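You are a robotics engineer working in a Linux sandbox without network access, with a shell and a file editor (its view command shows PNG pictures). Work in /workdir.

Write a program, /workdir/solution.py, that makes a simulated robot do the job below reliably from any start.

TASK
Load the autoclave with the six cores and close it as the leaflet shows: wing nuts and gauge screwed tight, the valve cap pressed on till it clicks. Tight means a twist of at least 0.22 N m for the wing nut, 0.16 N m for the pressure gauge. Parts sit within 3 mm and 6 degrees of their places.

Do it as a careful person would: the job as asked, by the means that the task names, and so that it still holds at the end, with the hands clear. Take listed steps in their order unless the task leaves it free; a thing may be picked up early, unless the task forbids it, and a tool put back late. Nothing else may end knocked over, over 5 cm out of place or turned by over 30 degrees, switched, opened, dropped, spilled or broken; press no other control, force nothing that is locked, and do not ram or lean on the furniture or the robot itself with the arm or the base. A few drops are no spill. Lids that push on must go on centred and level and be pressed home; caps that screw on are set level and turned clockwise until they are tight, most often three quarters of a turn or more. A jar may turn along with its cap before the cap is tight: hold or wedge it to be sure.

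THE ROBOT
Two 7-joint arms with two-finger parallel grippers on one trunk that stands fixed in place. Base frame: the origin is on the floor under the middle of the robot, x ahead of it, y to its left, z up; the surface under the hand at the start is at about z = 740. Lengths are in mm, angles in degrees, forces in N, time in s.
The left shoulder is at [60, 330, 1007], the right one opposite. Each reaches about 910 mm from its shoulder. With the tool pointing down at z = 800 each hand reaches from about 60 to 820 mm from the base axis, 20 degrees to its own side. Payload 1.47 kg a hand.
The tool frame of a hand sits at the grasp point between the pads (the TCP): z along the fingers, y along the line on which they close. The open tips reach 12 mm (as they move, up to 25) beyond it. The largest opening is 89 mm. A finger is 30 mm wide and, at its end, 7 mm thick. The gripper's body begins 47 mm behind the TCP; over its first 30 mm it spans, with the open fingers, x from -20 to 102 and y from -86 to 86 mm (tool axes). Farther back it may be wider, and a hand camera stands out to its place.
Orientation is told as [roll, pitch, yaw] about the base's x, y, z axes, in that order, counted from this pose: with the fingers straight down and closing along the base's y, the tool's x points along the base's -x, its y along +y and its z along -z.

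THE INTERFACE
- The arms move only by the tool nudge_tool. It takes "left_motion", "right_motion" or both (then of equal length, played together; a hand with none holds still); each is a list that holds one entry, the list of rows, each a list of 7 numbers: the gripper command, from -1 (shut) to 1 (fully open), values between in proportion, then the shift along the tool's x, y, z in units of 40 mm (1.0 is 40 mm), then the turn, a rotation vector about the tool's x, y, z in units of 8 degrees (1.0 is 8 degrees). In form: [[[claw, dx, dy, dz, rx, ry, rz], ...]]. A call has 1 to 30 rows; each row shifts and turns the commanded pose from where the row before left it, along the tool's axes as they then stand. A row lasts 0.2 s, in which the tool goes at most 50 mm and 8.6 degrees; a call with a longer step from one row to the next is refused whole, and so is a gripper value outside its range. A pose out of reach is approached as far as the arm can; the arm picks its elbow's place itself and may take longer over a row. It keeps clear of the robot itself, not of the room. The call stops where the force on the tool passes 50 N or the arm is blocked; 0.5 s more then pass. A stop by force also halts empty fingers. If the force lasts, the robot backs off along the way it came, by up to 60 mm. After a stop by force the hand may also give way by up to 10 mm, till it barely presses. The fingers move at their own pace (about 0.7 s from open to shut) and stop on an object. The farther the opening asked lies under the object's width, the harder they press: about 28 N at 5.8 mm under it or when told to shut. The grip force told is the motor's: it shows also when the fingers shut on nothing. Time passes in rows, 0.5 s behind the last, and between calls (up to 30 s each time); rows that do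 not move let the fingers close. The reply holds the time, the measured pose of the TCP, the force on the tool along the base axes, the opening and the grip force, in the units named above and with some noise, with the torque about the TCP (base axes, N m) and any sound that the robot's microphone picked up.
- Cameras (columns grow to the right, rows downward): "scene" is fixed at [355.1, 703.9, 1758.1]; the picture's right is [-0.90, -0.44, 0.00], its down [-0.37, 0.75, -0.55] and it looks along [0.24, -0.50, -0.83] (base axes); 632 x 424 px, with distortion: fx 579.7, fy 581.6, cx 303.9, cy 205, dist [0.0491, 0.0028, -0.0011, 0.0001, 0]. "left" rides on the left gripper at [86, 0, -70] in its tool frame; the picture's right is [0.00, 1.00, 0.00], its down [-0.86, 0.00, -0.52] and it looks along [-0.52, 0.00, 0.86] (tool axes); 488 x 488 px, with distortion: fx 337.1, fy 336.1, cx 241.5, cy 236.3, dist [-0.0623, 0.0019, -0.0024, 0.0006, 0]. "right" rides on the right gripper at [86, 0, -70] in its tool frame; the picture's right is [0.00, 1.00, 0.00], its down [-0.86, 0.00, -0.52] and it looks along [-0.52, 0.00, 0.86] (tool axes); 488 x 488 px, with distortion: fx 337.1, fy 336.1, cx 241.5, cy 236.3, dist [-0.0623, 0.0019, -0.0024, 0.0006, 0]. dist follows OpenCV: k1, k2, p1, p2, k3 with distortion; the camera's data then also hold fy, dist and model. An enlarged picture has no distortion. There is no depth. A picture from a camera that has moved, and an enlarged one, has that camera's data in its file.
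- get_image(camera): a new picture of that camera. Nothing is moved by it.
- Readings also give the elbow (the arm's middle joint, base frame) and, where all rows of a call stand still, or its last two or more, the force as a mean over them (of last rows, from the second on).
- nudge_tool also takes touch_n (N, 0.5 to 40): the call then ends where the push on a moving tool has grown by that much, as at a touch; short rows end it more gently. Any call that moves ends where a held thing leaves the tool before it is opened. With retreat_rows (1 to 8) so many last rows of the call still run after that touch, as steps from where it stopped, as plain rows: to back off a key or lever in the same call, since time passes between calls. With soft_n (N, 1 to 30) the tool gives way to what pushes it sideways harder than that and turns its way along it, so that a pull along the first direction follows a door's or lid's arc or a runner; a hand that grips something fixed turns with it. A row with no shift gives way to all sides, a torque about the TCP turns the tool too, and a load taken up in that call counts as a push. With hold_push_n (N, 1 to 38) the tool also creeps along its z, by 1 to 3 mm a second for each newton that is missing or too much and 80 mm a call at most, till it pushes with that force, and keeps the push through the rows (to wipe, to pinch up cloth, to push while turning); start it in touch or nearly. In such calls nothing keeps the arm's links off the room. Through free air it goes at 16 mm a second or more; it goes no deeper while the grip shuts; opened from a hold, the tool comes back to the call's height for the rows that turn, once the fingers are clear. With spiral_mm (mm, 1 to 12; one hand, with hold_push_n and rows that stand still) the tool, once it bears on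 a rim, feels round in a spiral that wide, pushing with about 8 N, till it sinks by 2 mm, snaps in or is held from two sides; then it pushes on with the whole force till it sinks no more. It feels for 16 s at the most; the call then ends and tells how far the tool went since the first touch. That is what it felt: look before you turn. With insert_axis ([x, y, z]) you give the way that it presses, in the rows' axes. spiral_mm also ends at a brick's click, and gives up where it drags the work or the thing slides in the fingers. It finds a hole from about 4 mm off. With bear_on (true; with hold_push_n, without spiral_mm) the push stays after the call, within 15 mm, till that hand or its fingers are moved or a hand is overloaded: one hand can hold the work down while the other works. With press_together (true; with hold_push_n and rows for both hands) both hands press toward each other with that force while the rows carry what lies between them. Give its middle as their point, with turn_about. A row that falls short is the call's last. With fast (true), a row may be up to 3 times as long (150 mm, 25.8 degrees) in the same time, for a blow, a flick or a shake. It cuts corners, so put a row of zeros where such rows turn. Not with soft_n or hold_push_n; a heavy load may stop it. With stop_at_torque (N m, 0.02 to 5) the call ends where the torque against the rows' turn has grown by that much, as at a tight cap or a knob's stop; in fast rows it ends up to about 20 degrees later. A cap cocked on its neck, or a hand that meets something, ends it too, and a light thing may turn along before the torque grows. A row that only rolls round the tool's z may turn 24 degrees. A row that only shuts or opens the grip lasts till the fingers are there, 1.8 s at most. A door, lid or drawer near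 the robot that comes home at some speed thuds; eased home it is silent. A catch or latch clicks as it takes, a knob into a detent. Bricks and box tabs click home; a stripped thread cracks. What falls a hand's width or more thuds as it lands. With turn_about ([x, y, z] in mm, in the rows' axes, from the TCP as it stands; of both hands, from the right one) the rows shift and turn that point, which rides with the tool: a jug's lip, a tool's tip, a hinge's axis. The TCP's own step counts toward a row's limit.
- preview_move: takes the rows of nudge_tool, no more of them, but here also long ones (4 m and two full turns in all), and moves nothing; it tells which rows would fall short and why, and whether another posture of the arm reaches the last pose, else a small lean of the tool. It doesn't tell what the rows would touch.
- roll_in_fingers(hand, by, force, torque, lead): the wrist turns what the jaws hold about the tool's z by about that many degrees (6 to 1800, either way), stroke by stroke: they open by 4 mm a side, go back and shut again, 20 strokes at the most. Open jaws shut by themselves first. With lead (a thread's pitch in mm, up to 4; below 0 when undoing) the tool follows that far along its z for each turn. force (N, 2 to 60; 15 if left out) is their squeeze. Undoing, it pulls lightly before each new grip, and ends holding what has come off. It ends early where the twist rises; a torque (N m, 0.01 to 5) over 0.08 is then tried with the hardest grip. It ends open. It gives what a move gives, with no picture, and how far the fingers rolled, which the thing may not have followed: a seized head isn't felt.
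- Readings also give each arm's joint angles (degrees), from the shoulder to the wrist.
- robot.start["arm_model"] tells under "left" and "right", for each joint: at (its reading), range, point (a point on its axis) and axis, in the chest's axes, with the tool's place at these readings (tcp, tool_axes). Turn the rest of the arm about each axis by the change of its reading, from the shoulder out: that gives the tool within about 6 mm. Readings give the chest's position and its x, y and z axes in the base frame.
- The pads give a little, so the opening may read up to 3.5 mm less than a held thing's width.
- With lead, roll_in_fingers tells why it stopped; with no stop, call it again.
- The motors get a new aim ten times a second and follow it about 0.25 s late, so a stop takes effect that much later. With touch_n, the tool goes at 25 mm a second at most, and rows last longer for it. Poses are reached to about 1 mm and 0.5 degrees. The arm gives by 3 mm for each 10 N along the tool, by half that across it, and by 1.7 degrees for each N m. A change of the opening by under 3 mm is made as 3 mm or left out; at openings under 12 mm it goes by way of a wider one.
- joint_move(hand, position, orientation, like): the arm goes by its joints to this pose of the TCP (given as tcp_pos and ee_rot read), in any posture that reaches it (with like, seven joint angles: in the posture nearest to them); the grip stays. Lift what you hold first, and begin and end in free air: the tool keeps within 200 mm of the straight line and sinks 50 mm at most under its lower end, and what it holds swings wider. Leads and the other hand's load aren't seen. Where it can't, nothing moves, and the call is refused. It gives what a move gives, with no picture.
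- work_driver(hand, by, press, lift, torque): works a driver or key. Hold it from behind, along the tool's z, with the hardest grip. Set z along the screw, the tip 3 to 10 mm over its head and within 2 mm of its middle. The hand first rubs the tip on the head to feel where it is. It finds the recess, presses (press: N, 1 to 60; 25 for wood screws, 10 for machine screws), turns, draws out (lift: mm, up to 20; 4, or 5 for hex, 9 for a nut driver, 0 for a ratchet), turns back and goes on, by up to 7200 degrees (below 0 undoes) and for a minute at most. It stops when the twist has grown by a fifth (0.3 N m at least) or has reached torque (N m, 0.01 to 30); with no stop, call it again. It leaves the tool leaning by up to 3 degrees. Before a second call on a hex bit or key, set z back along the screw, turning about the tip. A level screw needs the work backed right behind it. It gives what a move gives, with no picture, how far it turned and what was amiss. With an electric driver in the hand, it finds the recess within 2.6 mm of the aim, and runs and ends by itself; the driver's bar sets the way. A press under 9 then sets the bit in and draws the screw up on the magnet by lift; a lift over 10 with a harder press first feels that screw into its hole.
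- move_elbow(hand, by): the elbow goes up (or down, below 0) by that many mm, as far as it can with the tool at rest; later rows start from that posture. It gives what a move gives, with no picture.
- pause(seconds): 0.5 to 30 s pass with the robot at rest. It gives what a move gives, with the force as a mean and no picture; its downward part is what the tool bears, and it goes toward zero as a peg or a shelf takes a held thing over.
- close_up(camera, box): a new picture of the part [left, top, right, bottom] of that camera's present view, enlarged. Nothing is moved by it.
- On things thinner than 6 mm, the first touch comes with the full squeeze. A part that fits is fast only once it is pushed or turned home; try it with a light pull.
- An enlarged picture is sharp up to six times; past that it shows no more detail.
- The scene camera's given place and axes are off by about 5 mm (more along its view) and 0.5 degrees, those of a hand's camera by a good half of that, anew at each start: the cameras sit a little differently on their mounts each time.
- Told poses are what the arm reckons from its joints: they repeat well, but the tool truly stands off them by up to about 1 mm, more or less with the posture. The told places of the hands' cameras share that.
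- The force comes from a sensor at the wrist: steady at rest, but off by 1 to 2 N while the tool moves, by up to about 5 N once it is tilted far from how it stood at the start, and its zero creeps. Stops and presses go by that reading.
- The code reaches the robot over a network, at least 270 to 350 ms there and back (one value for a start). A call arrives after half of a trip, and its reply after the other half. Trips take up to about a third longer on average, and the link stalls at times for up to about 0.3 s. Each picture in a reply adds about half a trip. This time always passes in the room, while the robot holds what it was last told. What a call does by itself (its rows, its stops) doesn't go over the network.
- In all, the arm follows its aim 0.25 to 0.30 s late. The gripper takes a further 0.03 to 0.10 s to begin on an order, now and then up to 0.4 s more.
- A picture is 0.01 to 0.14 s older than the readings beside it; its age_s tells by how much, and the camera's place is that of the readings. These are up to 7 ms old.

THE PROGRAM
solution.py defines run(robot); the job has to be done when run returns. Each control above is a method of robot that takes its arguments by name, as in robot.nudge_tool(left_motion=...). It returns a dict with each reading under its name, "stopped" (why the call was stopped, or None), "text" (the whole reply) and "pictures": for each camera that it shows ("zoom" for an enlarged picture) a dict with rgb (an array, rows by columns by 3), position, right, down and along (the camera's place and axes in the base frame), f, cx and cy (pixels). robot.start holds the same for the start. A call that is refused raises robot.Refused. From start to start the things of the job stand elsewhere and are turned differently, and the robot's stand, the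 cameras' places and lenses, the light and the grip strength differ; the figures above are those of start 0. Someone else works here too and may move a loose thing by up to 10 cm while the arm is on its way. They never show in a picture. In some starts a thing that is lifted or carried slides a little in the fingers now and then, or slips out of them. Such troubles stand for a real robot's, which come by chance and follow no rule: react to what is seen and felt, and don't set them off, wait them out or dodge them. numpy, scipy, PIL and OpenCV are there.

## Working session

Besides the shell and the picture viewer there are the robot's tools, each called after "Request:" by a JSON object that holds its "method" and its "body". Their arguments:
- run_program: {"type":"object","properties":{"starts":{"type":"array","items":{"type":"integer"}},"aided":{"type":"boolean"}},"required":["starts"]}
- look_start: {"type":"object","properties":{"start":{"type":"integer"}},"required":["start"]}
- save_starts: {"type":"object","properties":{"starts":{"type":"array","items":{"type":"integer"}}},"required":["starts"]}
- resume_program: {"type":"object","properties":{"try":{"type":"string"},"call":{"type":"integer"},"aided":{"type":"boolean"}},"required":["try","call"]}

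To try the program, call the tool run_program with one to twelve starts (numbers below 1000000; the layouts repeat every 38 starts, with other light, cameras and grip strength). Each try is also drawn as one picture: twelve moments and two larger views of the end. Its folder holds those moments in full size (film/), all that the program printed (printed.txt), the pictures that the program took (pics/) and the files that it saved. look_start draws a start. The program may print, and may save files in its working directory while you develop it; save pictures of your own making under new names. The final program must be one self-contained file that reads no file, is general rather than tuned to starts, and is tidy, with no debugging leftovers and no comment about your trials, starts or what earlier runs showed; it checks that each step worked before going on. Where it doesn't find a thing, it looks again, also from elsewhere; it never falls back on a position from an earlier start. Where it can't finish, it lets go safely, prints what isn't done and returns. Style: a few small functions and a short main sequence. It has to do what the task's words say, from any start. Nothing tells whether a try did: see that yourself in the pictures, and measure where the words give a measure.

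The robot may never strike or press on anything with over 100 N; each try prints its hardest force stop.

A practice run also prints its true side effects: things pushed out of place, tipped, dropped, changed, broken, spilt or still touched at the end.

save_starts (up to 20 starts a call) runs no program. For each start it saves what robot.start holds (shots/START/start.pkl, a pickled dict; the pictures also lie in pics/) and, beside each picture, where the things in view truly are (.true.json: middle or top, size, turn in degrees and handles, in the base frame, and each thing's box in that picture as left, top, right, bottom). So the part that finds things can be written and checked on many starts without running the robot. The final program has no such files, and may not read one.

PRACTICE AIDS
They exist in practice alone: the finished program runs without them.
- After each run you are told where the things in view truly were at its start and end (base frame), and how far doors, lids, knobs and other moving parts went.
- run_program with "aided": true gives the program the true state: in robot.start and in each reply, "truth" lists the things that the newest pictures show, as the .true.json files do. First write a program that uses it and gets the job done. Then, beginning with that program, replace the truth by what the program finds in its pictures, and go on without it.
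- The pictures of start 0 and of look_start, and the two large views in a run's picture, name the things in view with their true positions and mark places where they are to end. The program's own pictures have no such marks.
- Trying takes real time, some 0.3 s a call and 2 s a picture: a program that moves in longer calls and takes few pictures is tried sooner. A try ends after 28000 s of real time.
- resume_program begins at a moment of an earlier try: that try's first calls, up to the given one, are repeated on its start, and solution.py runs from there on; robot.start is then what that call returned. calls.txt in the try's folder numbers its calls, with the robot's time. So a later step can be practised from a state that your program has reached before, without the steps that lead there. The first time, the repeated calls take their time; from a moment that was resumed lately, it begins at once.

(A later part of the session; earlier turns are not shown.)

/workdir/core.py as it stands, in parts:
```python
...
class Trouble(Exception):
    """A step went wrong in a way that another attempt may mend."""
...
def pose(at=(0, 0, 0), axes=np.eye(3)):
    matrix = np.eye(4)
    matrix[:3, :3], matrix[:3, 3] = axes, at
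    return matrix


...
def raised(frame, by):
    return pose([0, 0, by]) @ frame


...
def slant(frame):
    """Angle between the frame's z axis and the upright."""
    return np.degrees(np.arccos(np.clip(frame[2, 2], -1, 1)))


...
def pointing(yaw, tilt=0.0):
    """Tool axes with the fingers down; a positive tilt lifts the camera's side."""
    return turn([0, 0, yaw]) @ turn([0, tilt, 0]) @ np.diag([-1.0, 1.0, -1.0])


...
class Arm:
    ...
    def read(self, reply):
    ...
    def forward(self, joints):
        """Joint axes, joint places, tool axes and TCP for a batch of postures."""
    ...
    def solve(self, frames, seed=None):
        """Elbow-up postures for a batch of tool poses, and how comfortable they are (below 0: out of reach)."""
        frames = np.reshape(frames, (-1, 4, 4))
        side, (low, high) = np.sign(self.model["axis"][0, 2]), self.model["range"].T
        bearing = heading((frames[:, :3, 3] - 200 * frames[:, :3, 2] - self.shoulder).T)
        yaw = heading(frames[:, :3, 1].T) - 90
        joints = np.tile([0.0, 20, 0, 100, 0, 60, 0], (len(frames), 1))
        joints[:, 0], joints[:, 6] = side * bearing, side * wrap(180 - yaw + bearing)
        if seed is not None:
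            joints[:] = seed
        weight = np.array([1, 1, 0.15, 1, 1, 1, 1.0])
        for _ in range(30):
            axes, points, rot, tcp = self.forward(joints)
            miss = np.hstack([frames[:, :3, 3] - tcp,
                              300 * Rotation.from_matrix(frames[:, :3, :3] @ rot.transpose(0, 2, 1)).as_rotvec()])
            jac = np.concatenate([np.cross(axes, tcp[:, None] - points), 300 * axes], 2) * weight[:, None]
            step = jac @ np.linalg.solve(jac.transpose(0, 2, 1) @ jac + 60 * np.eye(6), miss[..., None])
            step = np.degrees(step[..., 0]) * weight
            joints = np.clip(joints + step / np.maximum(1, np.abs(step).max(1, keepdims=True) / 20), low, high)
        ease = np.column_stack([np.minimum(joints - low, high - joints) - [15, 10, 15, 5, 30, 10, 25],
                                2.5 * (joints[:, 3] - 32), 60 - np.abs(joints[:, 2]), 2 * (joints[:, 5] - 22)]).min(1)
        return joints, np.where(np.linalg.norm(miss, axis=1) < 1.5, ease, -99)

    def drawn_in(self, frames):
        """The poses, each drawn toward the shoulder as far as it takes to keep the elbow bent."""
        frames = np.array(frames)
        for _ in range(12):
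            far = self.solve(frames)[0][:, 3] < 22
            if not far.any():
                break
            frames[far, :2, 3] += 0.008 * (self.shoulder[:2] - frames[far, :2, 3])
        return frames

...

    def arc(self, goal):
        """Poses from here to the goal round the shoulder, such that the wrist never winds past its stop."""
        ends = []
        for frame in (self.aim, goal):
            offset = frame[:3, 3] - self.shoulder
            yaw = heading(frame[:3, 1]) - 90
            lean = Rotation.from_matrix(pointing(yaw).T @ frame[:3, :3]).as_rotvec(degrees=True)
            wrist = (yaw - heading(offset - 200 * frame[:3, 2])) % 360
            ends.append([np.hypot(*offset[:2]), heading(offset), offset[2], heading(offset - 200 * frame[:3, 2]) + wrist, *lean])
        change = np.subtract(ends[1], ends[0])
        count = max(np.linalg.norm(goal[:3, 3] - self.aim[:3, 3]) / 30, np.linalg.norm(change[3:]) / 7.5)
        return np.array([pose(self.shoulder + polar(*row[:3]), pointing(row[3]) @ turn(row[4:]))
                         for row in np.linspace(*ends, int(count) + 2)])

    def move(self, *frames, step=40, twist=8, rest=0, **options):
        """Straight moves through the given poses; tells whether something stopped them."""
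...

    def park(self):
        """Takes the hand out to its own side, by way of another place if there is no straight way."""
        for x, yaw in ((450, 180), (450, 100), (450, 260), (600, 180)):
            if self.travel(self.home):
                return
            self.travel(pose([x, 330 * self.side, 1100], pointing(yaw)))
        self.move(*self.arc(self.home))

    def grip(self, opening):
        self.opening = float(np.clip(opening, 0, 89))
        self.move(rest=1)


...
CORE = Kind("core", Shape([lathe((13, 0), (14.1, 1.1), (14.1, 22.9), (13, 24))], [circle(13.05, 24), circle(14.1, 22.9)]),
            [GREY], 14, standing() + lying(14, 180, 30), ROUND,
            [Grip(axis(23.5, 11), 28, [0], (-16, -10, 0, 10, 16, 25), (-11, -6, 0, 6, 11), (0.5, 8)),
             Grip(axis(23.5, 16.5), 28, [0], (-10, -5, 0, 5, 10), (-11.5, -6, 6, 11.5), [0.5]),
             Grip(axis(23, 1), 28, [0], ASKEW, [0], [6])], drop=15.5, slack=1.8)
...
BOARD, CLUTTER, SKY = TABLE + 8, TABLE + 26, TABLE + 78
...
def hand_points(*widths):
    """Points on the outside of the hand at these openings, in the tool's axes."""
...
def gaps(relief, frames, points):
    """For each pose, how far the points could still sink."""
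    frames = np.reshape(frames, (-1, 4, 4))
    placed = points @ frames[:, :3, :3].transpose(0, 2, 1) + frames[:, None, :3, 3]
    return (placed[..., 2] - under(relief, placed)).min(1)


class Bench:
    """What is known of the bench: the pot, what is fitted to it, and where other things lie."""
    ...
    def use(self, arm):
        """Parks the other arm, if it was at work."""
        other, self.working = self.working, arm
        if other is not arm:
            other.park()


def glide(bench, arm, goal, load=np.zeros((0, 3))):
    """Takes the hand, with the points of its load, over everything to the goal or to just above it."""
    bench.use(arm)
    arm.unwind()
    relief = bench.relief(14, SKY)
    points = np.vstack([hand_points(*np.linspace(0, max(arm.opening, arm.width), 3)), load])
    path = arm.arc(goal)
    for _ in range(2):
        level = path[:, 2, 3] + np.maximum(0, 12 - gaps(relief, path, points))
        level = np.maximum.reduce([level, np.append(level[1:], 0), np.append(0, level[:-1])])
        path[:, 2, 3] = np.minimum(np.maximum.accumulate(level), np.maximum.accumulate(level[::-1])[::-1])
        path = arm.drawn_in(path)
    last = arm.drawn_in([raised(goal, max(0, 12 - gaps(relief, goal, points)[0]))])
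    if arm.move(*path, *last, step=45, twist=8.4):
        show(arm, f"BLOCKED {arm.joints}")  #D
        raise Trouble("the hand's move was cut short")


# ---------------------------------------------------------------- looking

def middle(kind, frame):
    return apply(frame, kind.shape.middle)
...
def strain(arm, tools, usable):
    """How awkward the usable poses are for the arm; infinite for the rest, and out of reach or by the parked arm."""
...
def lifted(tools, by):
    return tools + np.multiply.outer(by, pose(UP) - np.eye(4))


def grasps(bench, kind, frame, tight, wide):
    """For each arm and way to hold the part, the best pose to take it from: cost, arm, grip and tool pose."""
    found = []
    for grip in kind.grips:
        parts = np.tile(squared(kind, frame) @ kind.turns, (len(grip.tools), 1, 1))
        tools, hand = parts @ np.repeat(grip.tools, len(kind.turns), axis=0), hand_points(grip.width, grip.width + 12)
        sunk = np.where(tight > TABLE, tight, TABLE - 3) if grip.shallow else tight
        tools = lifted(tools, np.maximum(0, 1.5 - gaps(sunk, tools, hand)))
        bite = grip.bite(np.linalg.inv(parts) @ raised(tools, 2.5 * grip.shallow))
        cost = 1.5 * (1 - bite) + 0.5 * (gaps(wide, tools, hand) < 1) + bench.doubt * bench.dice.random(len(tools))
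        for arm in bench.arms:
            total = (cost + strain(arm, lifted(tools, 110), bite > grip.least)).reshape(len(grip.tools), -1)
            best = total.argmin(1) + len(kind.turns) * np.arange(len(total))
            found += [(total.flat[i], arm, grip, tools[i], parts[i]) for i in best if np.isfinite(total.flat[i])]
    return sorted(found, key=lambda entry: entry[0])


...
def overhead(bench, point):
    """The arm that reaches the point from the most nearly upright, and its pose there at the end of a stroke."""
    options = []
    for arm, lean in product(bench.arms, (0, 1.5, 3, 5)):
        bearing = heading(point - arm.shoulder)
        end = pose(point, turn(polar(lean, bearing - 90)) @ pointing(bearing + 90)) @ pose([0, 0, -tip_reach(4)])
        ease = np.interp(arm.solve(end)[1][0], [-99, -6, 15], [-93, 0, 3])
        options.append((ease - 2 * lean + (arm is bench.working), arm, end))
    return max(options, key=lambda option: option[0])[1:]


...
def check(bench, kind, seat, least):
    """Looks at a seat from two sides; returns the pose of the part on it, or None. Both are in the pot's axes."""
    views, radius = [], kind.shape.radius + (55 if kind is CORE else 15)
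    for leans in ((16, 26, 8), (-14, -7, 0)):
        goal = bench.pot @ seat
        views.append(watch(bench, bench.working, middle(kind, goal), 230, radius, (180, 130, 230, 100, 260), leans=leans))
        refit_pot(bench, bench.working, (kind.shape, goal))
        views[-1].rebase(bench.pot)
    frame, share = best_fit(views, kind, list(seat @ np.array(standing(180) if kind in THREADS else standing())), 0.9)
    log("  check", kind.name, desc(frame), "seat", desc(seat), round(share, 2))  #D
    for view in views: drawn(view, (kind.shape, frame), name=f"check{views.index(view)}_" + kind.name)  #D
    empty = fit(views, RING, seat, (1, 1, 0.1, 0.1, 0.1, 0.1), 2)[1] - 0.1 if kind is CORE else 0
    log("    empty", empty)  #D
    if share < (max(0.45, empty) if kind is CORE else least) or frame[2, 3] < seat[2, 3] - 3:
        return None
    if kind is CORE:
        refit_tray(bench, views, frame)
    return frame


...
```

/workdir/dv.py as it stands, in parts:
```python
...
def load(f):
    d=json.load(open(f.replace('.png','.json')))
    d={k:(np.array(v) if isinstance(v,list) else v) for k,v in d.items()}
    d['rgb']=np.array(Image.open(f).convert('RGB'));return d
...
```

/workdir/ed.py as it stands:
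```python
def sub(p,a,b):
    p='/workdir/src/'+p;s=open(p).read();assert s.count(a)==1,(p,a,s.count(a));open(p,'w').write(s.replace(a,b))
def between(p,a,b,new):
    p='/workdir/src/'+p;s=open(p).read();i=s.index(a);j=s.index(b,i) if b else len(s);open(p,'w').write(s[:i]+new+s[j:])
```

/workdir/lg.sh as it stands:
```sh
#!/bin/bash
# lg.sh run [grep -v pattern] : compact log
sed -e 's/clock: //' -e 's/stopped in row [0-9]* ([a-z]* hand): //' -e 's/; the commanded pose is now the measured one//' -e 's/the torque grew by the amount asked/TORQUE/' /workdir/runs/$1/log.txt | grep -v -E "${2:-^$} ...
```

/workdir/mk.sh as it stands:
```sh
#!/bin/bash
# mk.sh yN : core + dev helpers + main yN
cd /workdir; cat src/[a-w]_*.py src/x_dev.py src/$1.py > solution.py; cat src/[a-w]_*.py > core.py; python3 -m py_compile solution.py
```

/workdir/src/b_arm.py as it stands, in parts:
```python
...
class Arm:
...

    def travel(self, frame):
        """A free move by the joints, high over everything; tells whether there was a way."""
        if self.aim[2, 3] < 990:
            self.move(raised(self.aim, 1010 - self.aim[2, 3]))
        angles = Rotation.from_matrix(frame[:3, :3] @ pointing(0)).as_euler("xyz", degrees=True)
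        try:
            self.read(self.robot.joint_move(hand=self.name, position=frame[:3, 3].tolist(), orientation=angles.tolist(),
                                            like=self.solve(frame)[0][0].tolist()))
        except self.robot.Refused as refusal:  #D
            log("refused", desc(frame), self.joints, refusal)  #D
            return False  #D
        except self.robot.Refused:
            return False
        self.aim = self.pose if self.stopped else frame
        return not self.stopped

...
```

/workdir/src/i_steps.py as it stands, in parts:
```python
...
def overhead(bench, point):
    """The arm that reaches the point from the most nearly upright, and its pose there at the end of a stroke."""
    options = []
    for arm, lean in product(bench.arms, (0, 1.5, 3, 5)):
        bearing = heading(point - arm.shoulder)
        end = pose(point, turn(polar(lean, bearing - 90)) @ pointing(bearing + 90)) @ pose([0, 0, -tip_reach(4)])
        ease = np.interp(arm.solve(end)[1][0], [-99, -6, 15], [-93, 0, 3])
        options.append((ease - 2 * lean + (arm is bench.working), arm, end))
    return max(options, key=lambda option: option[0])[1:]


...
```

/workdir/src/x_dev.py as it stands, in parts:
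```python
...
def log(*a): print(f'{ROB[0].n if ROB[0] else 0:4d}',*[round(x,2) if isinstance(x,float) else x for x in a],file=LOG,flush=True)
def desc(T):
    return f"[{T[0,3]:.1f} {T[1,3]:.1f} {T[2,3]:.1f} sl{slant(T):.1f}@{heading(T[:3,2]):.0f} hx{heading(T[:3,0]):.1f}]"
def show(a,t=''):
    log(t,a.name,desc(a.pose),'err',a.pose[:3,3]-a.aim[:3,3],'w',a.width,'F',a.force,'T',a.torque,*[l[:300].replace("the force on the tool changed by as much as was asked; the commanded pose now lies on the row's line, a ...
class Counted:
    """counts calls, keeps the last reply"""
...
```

```bash
cd /workdir; cp -r src src_run041; cat > e1.py <<'EOF'
from ed import *
sub('src/b_arm.py',"2.5 * (joints[:, 3] - 32), 60 - np.abs(joints[:, 2]), 2 * (joints[:, 5] - 22)]).min(1)",
"""60 - np.abs(joints[:, 2]), 4 * (joints[:, 3] - 39), np.maximum(-15, 100 - np.abs(joints[:, 4])),
                                2 * (joints[:, 5] - 22)]).min(1)""")
between('src/b_arm.py',"    def drawn_in(self, frames):","    def arc(self, goal):",'''    def drawn_in(self, frames, bend=42):
        """The poses, each drawn toward the shoulder until the elbow reads this much; at 23 the arm is straight."""
        frames = np.array(frames)
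        for _ in range(25):
            far = self.solve(frames)[0][:, 3] < bend
            if not far.any():
                break
            frames[far, :2, 3] += 0.007 * (self.shoulder[:2] - frames[far, :2, 3])
        return frames

    def travel(self, frame, like=None):
        """A free move by the joints, high over everything; tells whether there was a way."""
        if self.aim[2, 3] < 990:
            self.move(raised(self.aim, 15), *self.drawn_in([raised(self.aim, 1010 - self.aim[2, 3])]))
        angles = Rotation.from_matrix(frame[:3, :3] @ pointing(0)).as_euler("xyz", degrees=True)
        like = self.solve(frame)[0][0] if like is None else like
        try:
            self.read(self.robot.joint_move(hand=self.name, position=frame[:3, 3].tolist(), orientation=angles.tolist(),
                                            like=like.tolist()))
        except self.robot.Refused as refusal:  #D
            log("refused", desc(frame), self.joints, refusal)  #D
            return False  #D
        except self.robot.Refused:
            return False
        self.aim = self.pose if self.stopped else frame
        return not self.stopped

    def park(self):
        """Takes the hand out to its own side, in stages by the joints if there is no straight way."""
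        for share in (0.5, 0.25, 0.12) * 4:
            if self.travel(self.home):
                break
            joints = self.joints + share * (self.solve(self.home)[0][0] - self.joints)
            axes, tcp = (result[0] for result in self.forward(joints[None])[2:])
            self.travel(pose([*tcp[:2], max(1100, tcp[2])], axes), joints)
            log("STAGE", share, self.joints, desc(self.pose))  #D

    def unwind(self):
        """Brings the arm back to an elbow-up posture, if it has left that."""
        if abs(self.joints[2]) > 50:
            before = self.joints  #D
            self.read(self.robot.move_elbow(hand=self.name, by=200))
            log("ELBOW", before, self.joints, self.pose[:3, 3] - self.aim[:3, 3], self.stopped)  #D
            self.aim = self.pose
        if self.joints[3] < 23 or np.abs(self.joints - self.solve(self.pose)[0][0]).max() > 75:
            log("UNWIND", self.joints, self.solve(self.pose))  #D
            self.park()

''')
between('src/b_arm.py','    def park(self):\n        """Takes the hand out to its own side, by way',"    def grip(self, opening):","")
s=open('src/f_room.py').read()
i=s.index("def glide(")
s=s[:i]+'''def glide(bench, arm, goal, load=np.zeros((0, 3))):
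    """Takes the hand, with the points of its load, over everything to the goal or to just above it."""
    bench.use(arm)
    relief = bench.relief(14, SKY)
    points = np.vstack([hand_points(*np.linspace(0, max(arm.opening, arm.width), 3)), load])
    last = arm.drawn_in([raised(goal, max(0, 12 - gaps(relief, goal, points)[0]))])
    for prepare, bend in ((arm.unwind, 42), (arm.unwind, 60), (arm.park, 60)):
        prepare()
        path = arm.arc(goal)
        for _ in range(2):
            level = path[:, 2, 3] + np.maximum(0, 12 - gaps(relief, path, points))
            level = np.maximum.reduce([level, np.append(level[1:], 0), np.append(0, level[:-1])])
            path[:, 2, 3] = np.minimum(np.maximum.accumulate(level), np.maximum.accumulate(level[::-1])[::-1])
            path = arm.drawn_in(path, bend)
        if not arm.move(*path, *last, step=45, twist=8.4):
            return
        show(arm, f"BLOCKED {arm.joints}")  #D
        if arm.stopped:
            break
    raise Trouble("the hand's move was cut short")
'''
open('src/f_room.py','w').write(s)
sub('src/h_handle.py',"total = (cost + strain(arm, lifted(tools, 110), bite > grip.least)).reshape(len(grip.tools), -1)",
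"total = cost + np.maximum(*(strain(arm, lifted(tools, by), bite > grip.least) for by in (0, 110)))\n            total = total.reshape(len(grip.tools), -1)")
sub('src/i_steps.py',"np.interp(arm.solve(end)[1][0], [-99, -6, 15], [-93, 0, 3])","np.interp(arm.solve(raised(end, 22))[1][0], [-99, -20, 15], [-79, 0, 3])")
sub('src/i_steps.py',"2)[1] - 0.1 if kind is CORE","2)[1] - 0.25 if kind is CORE")
EOF
python3 e1.py; cat ed.py; ./mk.sh y9; sed -n '/def grip/,$p' src/b_arm.py; python3 - <<'EOF'
from core import *
import pickle
class Rb: start=pickle.load(open('shots/0/start.pkl','rb'));Refused=Exception
b=Bench(Rb)
for p in ([693.6,5.6],[697,5.6],[693.6,12.4],[693.6,55.6],[693.6,-37.6],[647,-41],[647,9],[450,9]):
  for z in (882,875):
    arm,end=overhead(b,np.array([*p,z]));print(p,z,arm.name,round(180-slant(end),1),arm.solve([end,raised(end,22)])[0][:,3].round(1))
EOF
```

```text
def sub(p,a,b):
    p='/workdir/src/'+p;s=open(p).read();assert s.count(a)==1,(p,a,s.count(a));open(p,'w').write(s.replace(a,b))
def between(p,a,b,new):
    p='/workdir/src/'+p;s=open(p).read();i=s.index(a);j=s.index(b,i) if b else len(s);open(p,'w').write(s[:i]+new+s[j:])
    def grip(self, opening):
        self.opening = float(np.clip(opening, 0, 89))
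        self.move(rest=1)
[693.6, 5.6] 882 left 1.5 [35.4 22.9]
[693.6, 5.6] 875 left 1.5 [37.7 26.6]
[697, 5.6] 882 left 3.0 [41.2 34. ]
[697, 5.6] 875 left 1.5 [32.8 25.9]
[693.6, 12.4] 882 left 1.5 [39.6 30.9]
[693.6, 12.4] 875 left 1.5 [41.4 34.5]
[693.6, 55.6] 882 left 0.0 [49.5 44.9]
[693.6, 55.6] 875 left 0.0 [50.7 46.5]
[693.6, -37.6] 882 right 0.0 [43.2 36.7]
[693.6, -37.6] 875 right 0.0 [44.7 39.1]
[647, -41] 882 right 0.0 [69.4 66.7]
[647, -41] 875 right 0.0 [70.2 67.6]
[647, 9] 882 right 0.0 [57.7 54.2]
[647, 9] 875 right 0.0 [58.6 55.4]
[450, 9] 882 right 0.0 [111.9 110. ]
[450, 9] 875 right 0.0 [112.4 110.6]Traceback (most recent call last):
  File "/workdir/e1.py", line 2, in <module>
    sub('src/b_arm.py',"2.5 * (joints[:, 3] - 32), 60 - np.abs(joints[:, 2]), 2 * (joints[:, 5] - 22)]).min(1)",
    ~~~^^^^^^^^^^^^^^^^^^^^^^^^^^^^^^^^^^^^^^^^^^^^^^^^^^^^^^^^^^^^^^^^^^^^^^^^^^^^^^^^^^^^^^^^^^^^^^^^^^^^^^^^^
    """60 - np.abs(joints[:, 2]), 4 * (joints[:, 3] - 39), np.maximum(-15, 100 - np.abs(joints[:, 4])),
    ^^^^^^^^^^^^^^^^^^^^^^^^^^^^^^^^^^^^^^^^^^^^^^^^^^^^^^^^^^^^^^^^^^^^^^^^^^^^^^^^^^^^^^^^^^^^^^^^^^^
                                    2 * (joints[:, 5] - 22)]).min(1)""")
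                                    ^^^^^^^^^^^^^^^^^^^^^^^^^^^^^^^^^^^^
  File "/workdir/ed.py", line 2, in sub
    p='/workdir/src/'+p;s=open(p).read();assert s.count(a)==1,(p,a,s.count(a));open(p,'w').write(s.replace(a,b))
                          ~~~~^^^
FileNotFoundError: [Errno 2] No such file or directory: '/workdir/src/src/b_arm.py'
```

```bash
cd /workdir; sed -i -E "s/^(sub|between)\('src\//\1('/" e1.py; python3 e1.py; ./mk.sh y9; cat > t10.py <<'EOF'
from core import *
import pickle
class Rb: start=pickle.load(open('shots/0/start.pkl','rb'));Refused=Exception
b=Bench(Rb)
for p in ([693.6,5.6],[697,5.6],[693.6,12.4],[693.6,55.6],[693.6,-37.6],[647,9]):
  for z in (882,875):
    arm,end=overhead(b,np.array([*p,z]));print(p,z,arm.name,round(180-slant(end),1),arm.solve([end,raised(end,22)])[0][:,3].round(1))
EOF
python3 t10.py; python3 - <<'EOF'
import pickle,glob,json
for s in range(20):
    st=pickle.load(open(f'/workdir/shots/{s}/start.pkl','rb'))
    print(s,st['chest position'],[round(x,1) for x in st['arm_model']['left']['point'][0]],end=' | ')
EOF
```

```text
[693.6, 5.6] 882 left 3.0 [44.3 38.5]
[693.6, 5.6] 875 left 3.0 [45.7 40.6]
[697, 5.6] 882 left 3.0 [41.2 34. ]
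[697, 5.6] 875 left 3.0 [42.9 36.8]
[693.6, 12.4] 882 left 3.0 [47. 42.]
[693.6, 12.4] 875 left 1.5 [41.4 34.5]
[693.6, 55.6] 882 left 0.0 [49.5 44.9]
[693.6, 55.6] 875 left 0.0 [50.7 46.5]
[693.6, -37.6] 882 right 0.0 [43.2 36.7]
[693.6, -37.6] 875 right 0.0 [44.7 39.1]
[647, 9] 882 right 0.0 [57.7 54.2]
[647, 9] 875 right 0.0 [58.6 55.4]
0 [-0.1, -0.1, 1007.1] [60.0, 330.0, 0.0] | 1 [-0.1, -0.2, 1007.1] [60.0, 330.0, 0.0] | 2 [-0.3, 0.2, 1007.2] [60.0, 330.0, 0.0] | 3 [-0.1, -0.2, 1007.1] [60.0, 330.0, 0.0] | 4 [-0.1, 0.1, 1007.0] [60.0, 330.0, 0.0] | 5 [0.1, 0.1, 1006.9] [60.0, 330.0, 0.0] | 6 [0.0, 0.0, 1006.9] [60.0, 330.0, 0.0] | 7 [0.1, -0.0, 1007.0] [60.0, 330.0, 0.0] | 8 [0.1, 0.1, 1007.0] [60.0, 330.0, 0.0] | 9 [0.0, -0.0, 1007.2] [60.0, 330.0, 0.0] | 10 [-0.1, 0.0, 1007.0] [60.0, 330.0, 0.0] | 11 [0.1, 0.1, 1007.0] [60.0, 330.0, 0.0] | 12 [0.1, 0.0, 1007.2] [60.0, 330.0, 0.0] | 13 [-0.0, -0.1, 1007.1] [60.0, 330.0, 0.0] | 14 [0.2, 0.1, 1007.0] [60.0, 330.0, 0.0] | 15 [0.0, 0.1, 1007.0] [60.0, 330.0, 0.0] | 16 [-0.0, -0.0, 1007.1] [60.0, 330.0, 0.0] | 17 [-0.1, -0.0, 1006.8] [60.0, 330.0, 0.0] | 18 [0.1, -0.1, 1007.0] [60.0, 330.0, 0.0] | 19 [-0.0, 0.1, 1007.1] [60.0, 330.0, 0.0] | 
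```

```bash
cd /workdir; python3 - <<'EOF'
from ed import *
sub('i_steps.py',"(0, 1.5, 3, 5))","(0, 1.5, 3, 5, 8))")
EOF
cat > src/y14.py <<'EOF'


def run(robot):
    bench=Bench(Counted(robot));arm=bench.arms[1]
    bench.arms[0].park();arm.park()
    for target in ([30.3,-1.5,-47.8,138.6,-85.8,-39.6,51.8],[-57.2,-23,113.5,106.8,159.2,-38,-94.2],[-161.3,-48.8,160.6,53.2,-175.4,-94.9,147.3],[20,70,-2.5,0,3,90.5,-92.9]):
        target=np.array(target,float);j0=arm.joints
        for s in np.linspace(0,1,9)[1:]:
            j=j0+s*(target-j0);axes,tcp=(r[0] for r in arm.forward(j[None])[2:])
            arm.travel(pose([*tcp[:2],max(1000,tcp[2])],axes),j)
        log('AT',arm.joints,desc(arm.pose))
        arm.park()
        log('PARKED',arm.joints,desc(arm.pose))
EOF
./mk.sh y14
```

```text
(no output)
```

Request:
{"method": "run_program", "body": {"starts": [0]}}

```text
start 0: the program ran to its end; ended at 74 s after 38 calls; force stops 0; side effects: none; picture: runs/042_start0/film.png
truly, at the start (base frame, mm): lower carrier middle [702.0, 234.0, 779.0], turned 91.0 degrees; core shelf middle [563.0, 230.0, 754.0], turned -80.0 degrees; concrete core middle [428.0, 194.0, 752.0], turned -5.0 degrees; concrete core middle [394.0, 127.0, 752.0], turned 60.0 degrees; concrete core middle [764.0, 63.0, 752.0], turned -125.0 degrees; concrete core middle [496.0, 324.0, 752.0], turned 135.0 degrees; concrete core middle [356.0, 270.0, 752.0], turned 90.0 degrees; concrete core middle [487.0, 398.0, 752.0], turned -171.0 degrees; red seal middle [672.0, 415.0, 744.0], turned -92.0 degrees; autoclave lid middle [734.0, -139.0, 760.0], turned 88.0 degrees; thick washer middle [435.0, -113.0, 757.0], turned -98.0 degrees; thick washer middle [428.0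, -163.0, 757.0], turned -98.0 degrees; thick washer middle [421.0, -212.0, 757.0], turned -98.0 degrees; thick washer middle [413.0, -262.0, 757.0], turned -98.0 degrees; wing nut middle [382.0, 57.0, 748.0], turned 174.0 degrees; wing nut middle [426.0, -48.0, 748.0], turned 67.0 degrees
truly, at the end (base frame, mm): lower carrier middle [702.0, 234.0, 779.0], turned 91.0 degrees; core shelf middle [563.0, 230.0, 754.0], turned -80.0 degrees; concrete core middle [428.0, 194.0, 752.0], turned -5.0 degrees; concrete core middle [394.0, 127.0, 752.0], turned 60.0 degrees; concrete core middle [764.0, 63.0, 752.0], turned -125.0 degrees; concrete core middle [496.0, 324.0, 752.0], turned 135.0 degrees; concrete core middle [356.0, 270.0, 752.0], turned 90.0 degrees; concrete core middle [487.0, 398.0, 752.0], turned -171.0 degrees; red seal middle [672.0, 415.0, 744.0], turned -92.0 degrees; autoclave lid middle [734.0, -139.0, 760.0], turned 88.0 degrees; thick washer middle [435.0, -113.0, 757.0], turned -98.0 degrees; thick washer middle [428.0, -163.0, 757.0], turned -98.0 degrees; thick washer middle [421.0, -212.0, 757.0], turned -98.0 degrees; thick washer middle [413.0, -262.0, 757.0], turned -98.0 degrees; wing nut middle [382.0, 57.0, 748.0], turned 174.0 degrees; wing nut middle [426.0, -48.0, 748.0], turned 67.0 degrees
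```

```bash
cd /workdir; cut -c1-150 runs/042_start0/log.txt
```

```text
  10 AT [ 21.5  -1.6 -39.1 139.1 -85.2 -39.7  51.4] [546.4 -257.9 1010.9 sl121.5@32 hx32.1]
  11 PARKED [-28.1 -33.5  -0.7 138.4  -0.4  75.1   1.4] [330.3 -479.6 1020.3 sl180.0@0 hx-29.9]
  19 AT [-58.1 -21.3 115.7 106.2 155.8 -39.7 -91.8] [390.6 36.9 1000.1 sl136.6@9 hx-15.0]
  20 PARKED [-28.5 -33.7  -0.6 138.5  -0.2  75.1   1.1] [329.2 -479.9 1020.6 sl179.9@60 hx-30.0]
  28 AT [ 14.1  10.8  -3.7  96.7  -7.3  88.5 -24.7] [520.3 -276.9 1000.5 sl162.2@-142 hx36.2]
  29 PARKED [-28.2 -33.5  -0.7 138.5  -0.2  74.9   1.2] [330.5 -479.9 1019.8 sl179.8@33 hx-30.0]
  37 AT [ 20.1  70.    0.8  -0.1  -0.3  90.7 -92.7] [756.1 -72.5 1041.1 sl160.5@22 hx112.8]
  38 PARKED [-27.9 -33.6  -0.9 138.4  -0.4  75.1   1.2] [330.2 -479.5 1020.6 sl179.9@15 hx-29.7]
```

```bash
cd /workdir; cat > src/y14.py <<'EOF'


def run(robot):
    bench=Bench(Counted(robot));arm=bench.arms[1];arm.opening=0
    log('AT',arm.joints,desc(arm.pose))
    arm.park()
    log('PARKED',arm.joints,desc(arm.pose))
EOF
./mk.sh y14; sed -n '1118,1124p' runs/041_start40/calls.txt
```

```text
1118 2250.8 s nudge_tool
1119 2252.6 s nudge_tool
1120 2254.2 s nudge_tool
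1121 2256.3 s nudge_tool
1122 2262.9 s nudge_tool
1123 2266.7 s nudge_tool
1124 2268.2 s nudge_tool
```

Request:
{"method": "resume_program", "body": {"try": "041_start40", "call": 1121}}

```text
start 40: the program ran to its end; ended at 2265 s after 24 calls; force stops 0; side effects: clave nut1 is still touched; picture: runs/043_start40/film.png
truly, at the start (base frame, mm): lower carrier middle [596.0, 152.0, 779.0], turned -146.0 degrees; core shelf middle [356.0, 168.0, 754.0], turned 64.0 degrees; concrete core middle [462.0, 391.0, 752.0], turned 59.0 degrees; concrete core middle [473.0, 214.0, 752.0], turned 146.0 degrees; concrete core middle [383.0, -19.0, 752.0], turned 167.0 degrees; concrete core middle [378.0, 406.0, 752.0], turned 138.0 degrees; concrete core middle [444.0, 499.0, 752.0], turned 161.0 degrees; concrete core middle [387.0, 340.0, 752.0], turned 52.0 degrees; red seal middle [588.0, 337.0, 744.0], turned 45.0 degrees; autoclave lid middle [720.0, -217.0, 760.0], turned -86.0 degrees; thick washer middle [349.0, -211.0, 757.0], turned -88.0 degrees; thick washer middle [351.0, -261.0, 757.0], turned -88.0 degrees; thick washer middle [352.0, -311.0, 757.0], turned -88.0 degrees; thick washer middle [354.0, -361.0, 757.0], turned -88.0 degrees; wing nut middle [464.0, -118.0, 748.0], turned 138.0 degrees; wing nut middle [560.0, -250.0, 748.0], turned -58.0 degrees
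truly, at the end (base frame, mm): lower carrier middle [499.0, 9.0, 799.0], turned -91.0 degrees; core shelf middle [499.0, 8.0, 808.0], turned 150.0 degrees; concrete core middle [528.0, 8.0, 776.0], turned 34.0 degrees; concrete core middle [527.0, 9.0, 810.0], turned 117.0 degrees; concrete core middle [485.0, 32.0, 810.0], turned -61.0 degrees; concrete core middle [486.0, -16.0, 810.0], turned 172.0 degrees; concrete core middle [484.0, -16.0, 776.0], turned 19.0 degrees; concrete core middle [486.0, 33.0, 776.0], turned 130.0 degrees; red seal middle [498.0, 10.0, 844.0], turned -79.0 degrees; autoclave lid middle [498.0, 11.0, 868.0], turned -90.0 degrees; thick washer middle [545.0, -37.0, 856.0], turned 144.0 degrees; thick washer middle [452.0, -36.0, 856.0], turned -101.0 degrees; wing nut middle [545.0, 57.0, 870.0], turned 69.0 degrees; wing nut middle [559.0, -249.0, 990.0], turned -58.0 degrees; wing nut middle [451.0, 57.0, 870.0], turned 73.0 degrees; pressure gauge middle [549.0, -355.0, 759.0], turned 97.0 degrees
```

```bash
cd /workdir; cut -c1-170 runs/043_start40/log.txt; ./lg.sh 041_start40 '    off|miss|firm|steer|refused' 200 | awk '$1>=1066 && $1<=1122'
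```

```text
   0 AT [ 30.3  -1.5 -47.8 138.6 -85.8 -39.6  51.8] [547.1 -257.7 1010.2 sl121.7@32 hx32.4]
   1 refused [330.0 -480.0 1020.0 sl180.0@0 hx-30.0] [ 30.3  -1.5 -47.8 138.6 -85.8 -39.6  51.8] it found no way there; nothing moved
   2 refused [535.5 -531.8 1100.0 sl136.0@-32 hx-8.7] [ 30.3  -1.5 -47.8 138.6 -85.8 -39.6  51.8] it found no way there; nothing moved
   2 STAGE 0.5 [ 30.3  -1.5 -47.8 138.6 -85.8 -39.6  51.8] [547.1 -257.7 1010.2 sl121.7@32 hx32.4]
   3 refused [330.0 -480.0 1020.0 sl180.0@0 hx-30.0] [ 30.3  -1.5 -47.8 138.6 -85.8 -39.6  51.8] it found no way there; nothing moved
   4 refused [593.5 -410.7 1100.0 sl124.1@-4 hx15.3] [ 30.3  -1.5 -47.8 138.6 -85.8 -39.6  51.8] it found no way there; nothing moved
   4 STAGE 0.25 [ 30.3  -1.5 -47.8 138.6 -85.8 -39.6  51.8] [547.1 -257.7 1010.2 sl121.7@32 hx32.4]
   5 refused [330.0 -480.0 1020.0 sl180.0@0 hx-30.0] [ 30.3  -1.5 -47.8 138.6 -85.8 -39.6  51.8] it found no way there; nothing moved
   6 refused [583.7 -328.9 1100.0 sl121.8@14 hx26.0] [ 30.3  -1.5 -47.8 138.6 -85.8 -39.6  51.8] it found no way there; nothing moved
   6 STAGE 0.12 [ 30.3  -1.5 -47.8 138.6 -85.8 -39.6  51.8] [547.1 -257.7 1010.2 sl121.7@32 hx32.4]
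   7 refused [330.0 -480.0 1020.0 sl180.0@0 hx-30.0] [ 30.3  -1.5 -47.8 138.6 -85.8 -39.6  51.8] it found no way there; nothing moved
   8 refused [535.5 -531.8 1100.0 sl136.0@-32 hx-8.7] [ 30.3  -1.5 -47.8 138.6 -85.8 -39.6  51.8] it found no way there; nothing moved
   8 STAGE 0.5 [ 30.3  -1.5 -47.8 138.6 -85.8 -39.6  51.8] [547.1 -257.7 1010.2 sl121.7@32 hx32.4]
   9 refused [330.0 -480.0 1020.0 sl180.0@0 hx-30.0] [ 30.3  -1.5 -47.8 138.6 -85.8 -39.6  51.8] it found no way there; nothing moved
  10 refused [593.5 -410.7 1100.0 sl124.1@-4 hx15.3] [ 30.3  -1.5 -47.8 138.6 -85.8 -39.6  51.8] it found no way there; nothing moved
  10 STAGE 0.25 [ 30.3  -1.5 -47.8 138.6 -85.8 -39.6  51.8] [547.1 -257.7 1010.2 sl121.7@32 hx32.4]
  11 refused [330.0 -480.0 1020.0 sl180.0@0 hx-30.0] [ 30.3  -1.5 -47.8 138.6 -85.8 -39.6  51.8] it found no way there; nothing moved
  12 refused [583.7 -328.9 1100.0 sl121.8@14 hx26.0] [ 30.3  -1.5 -47.8 138.6 -85.8 -39.6  51.8] it found no way there; nothing moved
  12 STAGE 0.12 [ 30.3  -1.5 -47.8 138.6 -85.8 -39.6  51.8] [547.1 -257.7 1010.2 sl121.7@32 hx32.4]
  13 refused [330.0 -480.0 1020.0 sl180.0@0 hx-30.0] [ 30.3  -1.5 -47.8 138.6 -85.8 -39.6  51.8] it found no way there; nothing moved
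  14 refused [535.5 -531.8 1100.0 sl136.0@-32 hx-8.7] [ 30.3  -1.5 -47.8 138.6 -85.8 -39.6  51.8] it found no way there; nothing moved
  14 STAGE 0.5 [ 30.3  -1.5 -47.8 138.6 -85.8 -39.6  51.8] [547.1 -257.7 1010.2 sl121.7@32 hx32.4]
  15 refused [330.0 -480.0 1020.0 sl180.0@0 hx-30.0] [ 30.3  -1.5 -47.8 138.6 -85.8 -39.6  51.8] it found no way there; nothing moved
  16 refused [593.5 -410.7 1100.0 sl124.1@-4 hx15.3] [ 30.3  -1.5 -47.8 138.6 -85.8 -39.6  51.8] it found no way there; nothing moved
  16 STAGE 0.25 [ 30.3  -1.5 -47.8 138.6 -85.8 -39.6  51.8] [547.1 -257.7 1010.2 sl121.7@32 hx32.4]
  17 refused [330.0 -480.0 1020.0 sl180.0@0 hx-30.0] [ 30.3  -1.5 -47.8 138.6 -85.8 -39.6  51.8] it found no way there; nothing moved
  18 refused [583.7 -328.9 1100.0 sl121.8@14 hx26.0] [ 30.3  -1.5 -47.8 138.6 -85.8 -39.6  51.8] it found no way there; nothing moved
  18 STAGE 0.12 [ 30.3  -1.5 -47.8 138.6 -85.8 -39.6  51.8] [547.1 -257.7 1010.2 sl121.7@32 hx32.4]
  19 refused [330.0 -480.0 1020.0 sl180.0@0 hx-30.0] [ 30.3  -1.5 -47.8 138.6 -85.8 -39.6  51.8] it found no way there; nothing moved
  20 refused [535.5 -531.8 1100.0 sl136.0@-32 hx-8.7] [ 30.3  -1.5 -47.8 138.6 -85.8 -39.6  51.8] it found no way there; nothing moved
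  20 STAGE 0.5 [ 30.3  -1.5 -47.8 138.6 -85.8 -39.6  51.8] [547.1 -257.7 1010.2 sl121.7@32 hx32.4]
  21 refused [330.0 -480.0 1020.0 sl180.0@0 hx-30.0] [ 30.3  -1.5 -47.8 138.6 -85.8 -39.6  51.8] it found no way there; nothing moved
  22 refused [593.5 -410.7 1100.0 sl124.1@-4 hx15.3] [ 30.3  -1.5 -47.8 138.6 -85.8 -39.6  51.8] it found no way there; nothing moved
  22 STAGE 0.25 [ 30.3  -1.5 -47.8 138.6 -85.8 -39.6  51.8] [547.1 -257.7 1010.2 sl121.7@32 hx32.4]
  23 refused [330.0 -480.0 1020.0 sl180.0@0 hx-30.0] [ 30.3  -1.5 -47.8 138.6 -85.8 -39.6  51.8] it found no way there; nothing moved
  24 refused [583.7 -328.9 1100.0 sl121.8@14 hx26.0] [ 30.3  -1.5 -47.8 138.6 -85.8 -39.6  51.8] it found no way there; nothing moved
  24 STAGE 0.12 [ 30.3  -1.5 -47.8 138.6 -85.8 -39.6  51.8] [547.1 -257.7 1010.2 sl121.7@32 hx32.4]
  24 PARKED [ 30.3  -1.5 -47.8 138.6 -85.8 -39.6  51.8] [547.1 -257.7 1010.2 sl121.7@32 hx32.4]
1072   stroke 132 z 26.04 right [450.7 -36.1 906.3 sl179.6@23 hx-53.2] err [ 0.28  0.97 -0.35] w 4.4 F [-0.2  3.6 -0.1] T [-0.09  0.17  0.06] 2119.2
1075   stroke 180 z 25.42 right [451.1 -36.8 905.9 sl179.5@25 hx-53.3] err [ 0.68  0.27 -0.29] w 4.4 F [ 2.5  3.4 -0.1] T [-0.06  0.11  0.06] 2128.1
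1078   stroke 180 z 24.79 right [450.9 -36.5 905.4 sl179.5@25 hx-53.6] err [ 0.48  0.57 -0.16] w 4.4 F [2.4 3.2 0. ] T [-0.08  0.12  0.07] 2136.9
1081   stroke 180 z 24.17 right [450.8 -36.7 904.0 sl179.3@29 hx-53.2] err [ 0.38  0.37 -0.94] w 4.4 F [ 3.4  4.1 -0.4] T [-0.06  0.1   0.06] 2146.3
1084   stroke 180 z 23.54 right [450.6 -36.3 903.7 sl179.4@37 hx-53.3] err [ 0.18  0.77 -0.61] w 4.4 F [ 0.7  3.9 -0.5] T [-0.13  0.13  0.07] 2156.6
1087   stroke 180 z 22.92 right [450.6 -36.3 902.7 sl179.6@51 hx-53.1] err [ 0.18  0.77 -0.99] w 4.4 F [ 0.1  4.5 -0.3] T [-0.09  0.14  0.06] 2165.9
1090   stroke 180 z 22.29 right [450.5 -36.4 902.5 sl179.6@23 hx-53.2] err [ 0.08  0.67 -0.56] w 4.4 F [ 0.8  4.1 -0.4] T [-0.08  0.12  0.06] 2174.9
1093   stroke 180 z 21.67 right [450.8 -36.6 901.9 sl179.3@21 hx-53.3] err [ 0.38  0.47 -0.54] w 4.4 F [ 4.1  4.1 -0.2] T [-0.16  0.09  0.07] 2183.7
1096   stroke 180 z 21.04 right [450.9 -36.5 901.4 sl179.5@15 hx-53.3] err [ 0.48  0.57 -0.41] w 4.4 F [ 2.8  3.5 -0.4] T [-0.15  0.13  0.07] 2193.0
1099   stroke 180 z 20.42 right [451.0 -36.7 900.5 sl179.5@25 hx-53.3] err [ 0.58  0.37 -0.69] w 4.4 F [ 3.4  3.7 -0.3] T [-0.23 -0.04  0.06] 2201.9
1102   stroke 180 z 19.79 right [450.9 -36.5 900.2 sl179.8@10 hx-53.0] err [ 0.48  0.57 -0.36] w 4.4 F [ 3.3  3.8 -0.5] T [-0.2  -0.01  0.06] 2212.5
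1105   stroke 168 z 19.21 right [450.7 -36.3 900.0 sl179.7@49 hx-40.9] err [0.28 0.77 0.06] w 4.4 F [ 0.5  3.8 -0.3] T [-0.09  0.18  0.05] 2221.1
1105   screwed wing nut False [-47.1 -47.0 19.2 sl0.0@0 hx139.4] to go 60
1109 inspect wing nut [ 557.25 -247.76  748.  ] score 0.81 [569.7 -244.3 748.0 sl90.0@-150 hx-60.0]
1112     level [569.2 -243.1 748.6 sl90.0@-148 hx-57.9] 0.79 loose [0.76, 0.76, 0.76, 0.54, 0.75, 0.61, 0.55, 0.75, 0.75, 0.57, 0.65, 0.62, 0.75, 0.75, 0.76, 0.56, 0.63, 0.63]
1112   fit [569.2 -243.1 748.6 sl90.0@-148 hx-57.9] 0.79
1112 plan wing nut right cost 1.83 of 138 direct tool [547.0 -257.0 768.3 sl122.0@32 hx32.1] in part [0.0 -19.7 26.2 sl148.0@90 hx-90.0]
1115   hover [569.8 -244.0 748.3 sl90.1@-147 hx-57.4] 0.71
1119   shut right [548.4 -257.9 768.1 sl121.7@32 hx32.5] err [0.75 0.07 0.1 ] w 38.0 F [ 0.25  0.85 -0.31] T [-0.03  0.09 -0.06] 2252.6
1120 UNWIND [ 22.1  46.6 -34.  141.4 -42.7 -75.5  18.3] (array([[  -0.79,   16.26,    0.86,  142.13,  136.84,   40.85, -163.23]]), array([-13.23]))
```

```bash
cd /workdir; grep -h -E "refused" runs/0[34]*/log.txt | grep -v "1.5 -47.8\|-16[01]\." | cut -c1-170; grep -h -B3 -A10 -m1 refused runs/041_start9/log.txt | cut -c1-200; grep -h UNWIND runs/0[34]*/log.txt | cut -c1-70 | awk -F'[][]' '{print $2}' | sort -k6 -n | head -30
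```

```text
1418 refused [330.0 480.0 1020.0 sl180.0@0 hx30.0] [-84.2 -15.1 145.9 110.7 -64.1  54.7 110.9] it found no way there; nothing moved
1419 refused [450.0 330.0 1100.0 sl180.0@0 hx-0.0] [-84.2 -15.1 145.9 110.7 -64.1  54.7 110.9] it found no way there; nothing moved
1420 refused [330.0 480.0 1020.0 sl180.0@0 hx30.0] [-84.2 -15.1 145.9 110.7 -64.1  54.7 110.9] it found no way there; nothing moved
1421 refused [450.0 330.0 1100.0 sl180.0@0 hx-80.0] [-84.2 -15.1 145.9 110.7 -64.1  54.7 110.9] it found no way there; nothing moved
1422 refused [330.0 480.0 1020.0 sl180.0@0 hx30.0] [-84.2 -15.1 145.9 110.7 -64.1  54.7 110.9] it found no way there; nothing moved
1414   shut left [453.7 -117.1 766.0 sl119.9@8 hx8.1] err [-0.39 -0.24 -0.45] w 21.7 F [ 0.24 -1.11  3.03] T [0.04 0.28 0.02] clock: 2849.0
1416 ELBOW [-60.2 -68.1 115.8 116.5 -11.5  16.6 101.1] [-97.8 -39.2 158.9 110.  -77.2  45.5 139.4] [-0.19 -0.04 -0.85] None
1416 UNWIND [-97.8 -39.2 158.9 110.  -77.2  45.5 139.4] (array([[ 65.34,  37.21,  -1.26, 109.52, -85.78,  55.15, 140.8 ]]), array([9.2]))
1418 refused [330.0 480.0 1020.0 sl180.0@0 hx30.0] [-84.2 -15.1 145.9 110.7 -64.1  54.7 110.9] it found no way there; nothing moved
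1419 refused [450.0 330.0 1100.0 sl180.0@0 hx-0.0] [-84.2 -15.1 145.9 110.7 -64.1  54.7 110.9] it found no way there; nothing moved
1420 refused [330.0 480.0 1020.0 sl180.0@0 hx30.0] [-84.2 -15.1 145.9 110.7 -64.1  54.7 110.9] it found no way there; nothing moved
1421 refused [450.0 330.0 1100.0 sl180.0@0 hx-80.0] [-84.2 -15.1 145.9 110.7 -64.1  54.7 110.9] it found no way there; nothing moved
1422 refused [330.0 480.0 1020.0 sl180.0@0 hx30.0] [-84.2 -15.1 145.9 110.7 -64.1  54.7 110.9] it found no way there; nothing moved
1427     firm [3.5 0.4 33.6 sl150.1@-179 hx-179.3] 0.91 slid [4.2 -0.1 35.7 sl139.4@-180 hx-179.6] 0.51
1427   in hand [1.6 -0.2 33.6 sl150.0@180 hx-179.9] -> [3.5 0.4 33.6 sl150.1@-179 hx-179.9] 0.91
1428   pot [497.0 7.9 839.9 sl0.0@-49 hx-0.4] 0.83
1428     off [  0.4   -0.53 104.8 ]
1429     off end [ -0.3   -0.33 104.7 ]
1431     miss [ 0.3   0.37 15.  ]
-161.3  -48.8  160.6   53.2 -175.4  -94.9  147.3
 14.2  49.1 -40.5 154.  -27.2 -82.8  23.3
 22.1  46.6 -34.  141.4 -42.7 -75.5  18.3
-91.6 -12.1 159.5 110.1 132.1 -45.7 -71.2
-48.2  33.7  36.5 151.4 -37.5 -44.7 -18. 
 18.8  22.7 -16.2 111.1 144.9 -43.2 -81.9
-95.4 -11.5 132.7 128.4 -62.5  22.9 117.2
-21.1 -32.4  81.4 148.2   9.1  24.3  60. 
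-31.5 -27.3  80.8 146.8  -2.9  24.5  68.4
-28.4 -50.8  72.7 144.2  36.7  26.4  40.4
-77.4 -13.5 120.7 134.8 -35.7  27.   91.8
-51.1 -15.4  75.7 144.5 -27.9  27.1  86.7
-81.1 -14.8  77.5 143.8 -29.   27.5  87.3
-110.6   16.5  131.5  137.7   40.3   27.7  -96.4
 117.2  -47.8 -102.7  145.    34.8   28.3 -114.7
-118.9   15.5  139.3  138.    42.8   29.   -97.5
-78.  -11.4  74.2 143.4 -35.1  29.   91.7
-54.8 -11.7  76.1 142.9 -34.   29.2  91. 
-122.2   14.5  142.5  137.7   45.3   29.5  -99.6
-33.4 -11.   82.8 140.8 -34.   29.6  90.4
 112.3  -10.8 -101.3  137.3   35.1   29.7  -90.8
-45.7  -9.8  97.1 138.1 -36.3  30.4  91.9
-57.1  -7.5 102.8 123.4 -45.9  30.8  98.4
-36.9  -8.3  86.8 139.6 -37.8  30.9  93. 
-80.   -8.1  74.4 141.8 -39.4  31.2  94.7
127.3   4.9 -80.5 124.2 -49.6  32.6 101. 
-24.   -3.8  78.5 140.  -44.9  33.7  98.1
-92.9  -6.5 131.3 122.1   8.   36.5  -5.5
-121.9    2.2  143.   140.4  -51.7   36.9  103. 
-63.  -60.7  80.1 156.7  51.2  39.2  32.9
```

View /workdir/runs/043_start40/film.png

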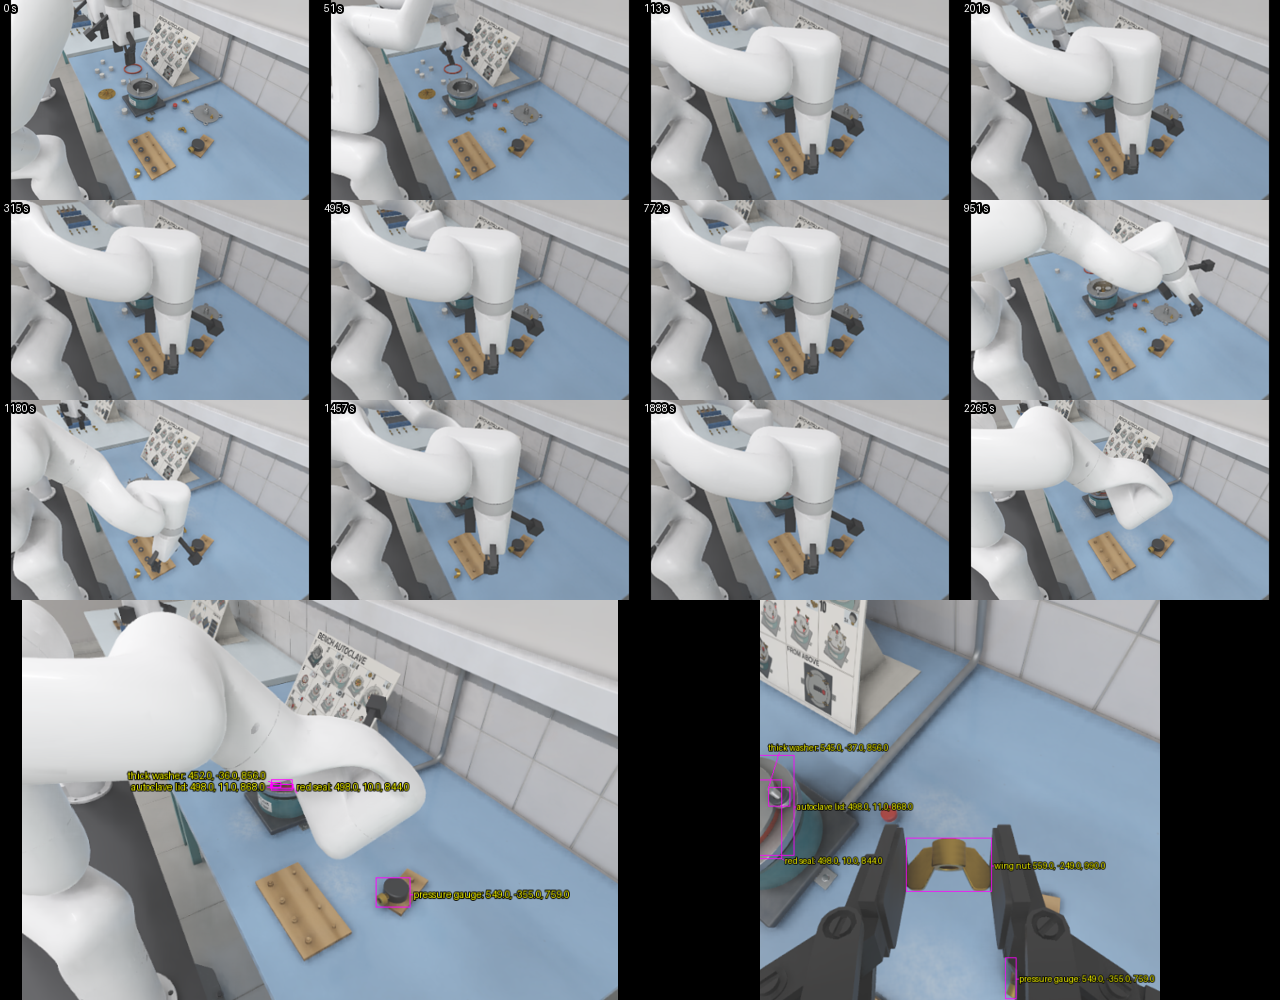

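```bash
cd /workdir; python3 - <<'EOF'
from ed import *
between('b_arm.py',"    def park(self):","    def unwind(self):",'''    def park(self):
        """Takes the hand out to its own side. While there is no free way, it edges the joints toward that posture."""
        for _ in range(10):
            if self.travel(self.home):
                break
            way = self.solve(self.home)[0][0] - self.joints
            _, _, axes, places = self.forward(self.joints + np.outer(np.linspace(0, 35, 8)[1:], way / max(35, *np.abs(way))))
            self.move(*map(pose, np.maximum(places, [250, -900, 1010]), axes))
            log("STAGE", self.joints, desc(self.pose), self.stopped, 'out of reach' in self.text)  #D

''')
sub('b_arm.py',"def travel(self, frame, like=None):","def travel(self, frame):")
sub('b_arm.py',"        like = self.solve(frame)[0][0] if like is None else like\n","")
sub('b_arm.py',"like=like.tolist()))","like=self.solve(frame)[0][0].tolist()))")
EOF
./mk.sh y14
```

```text
(no output)
```

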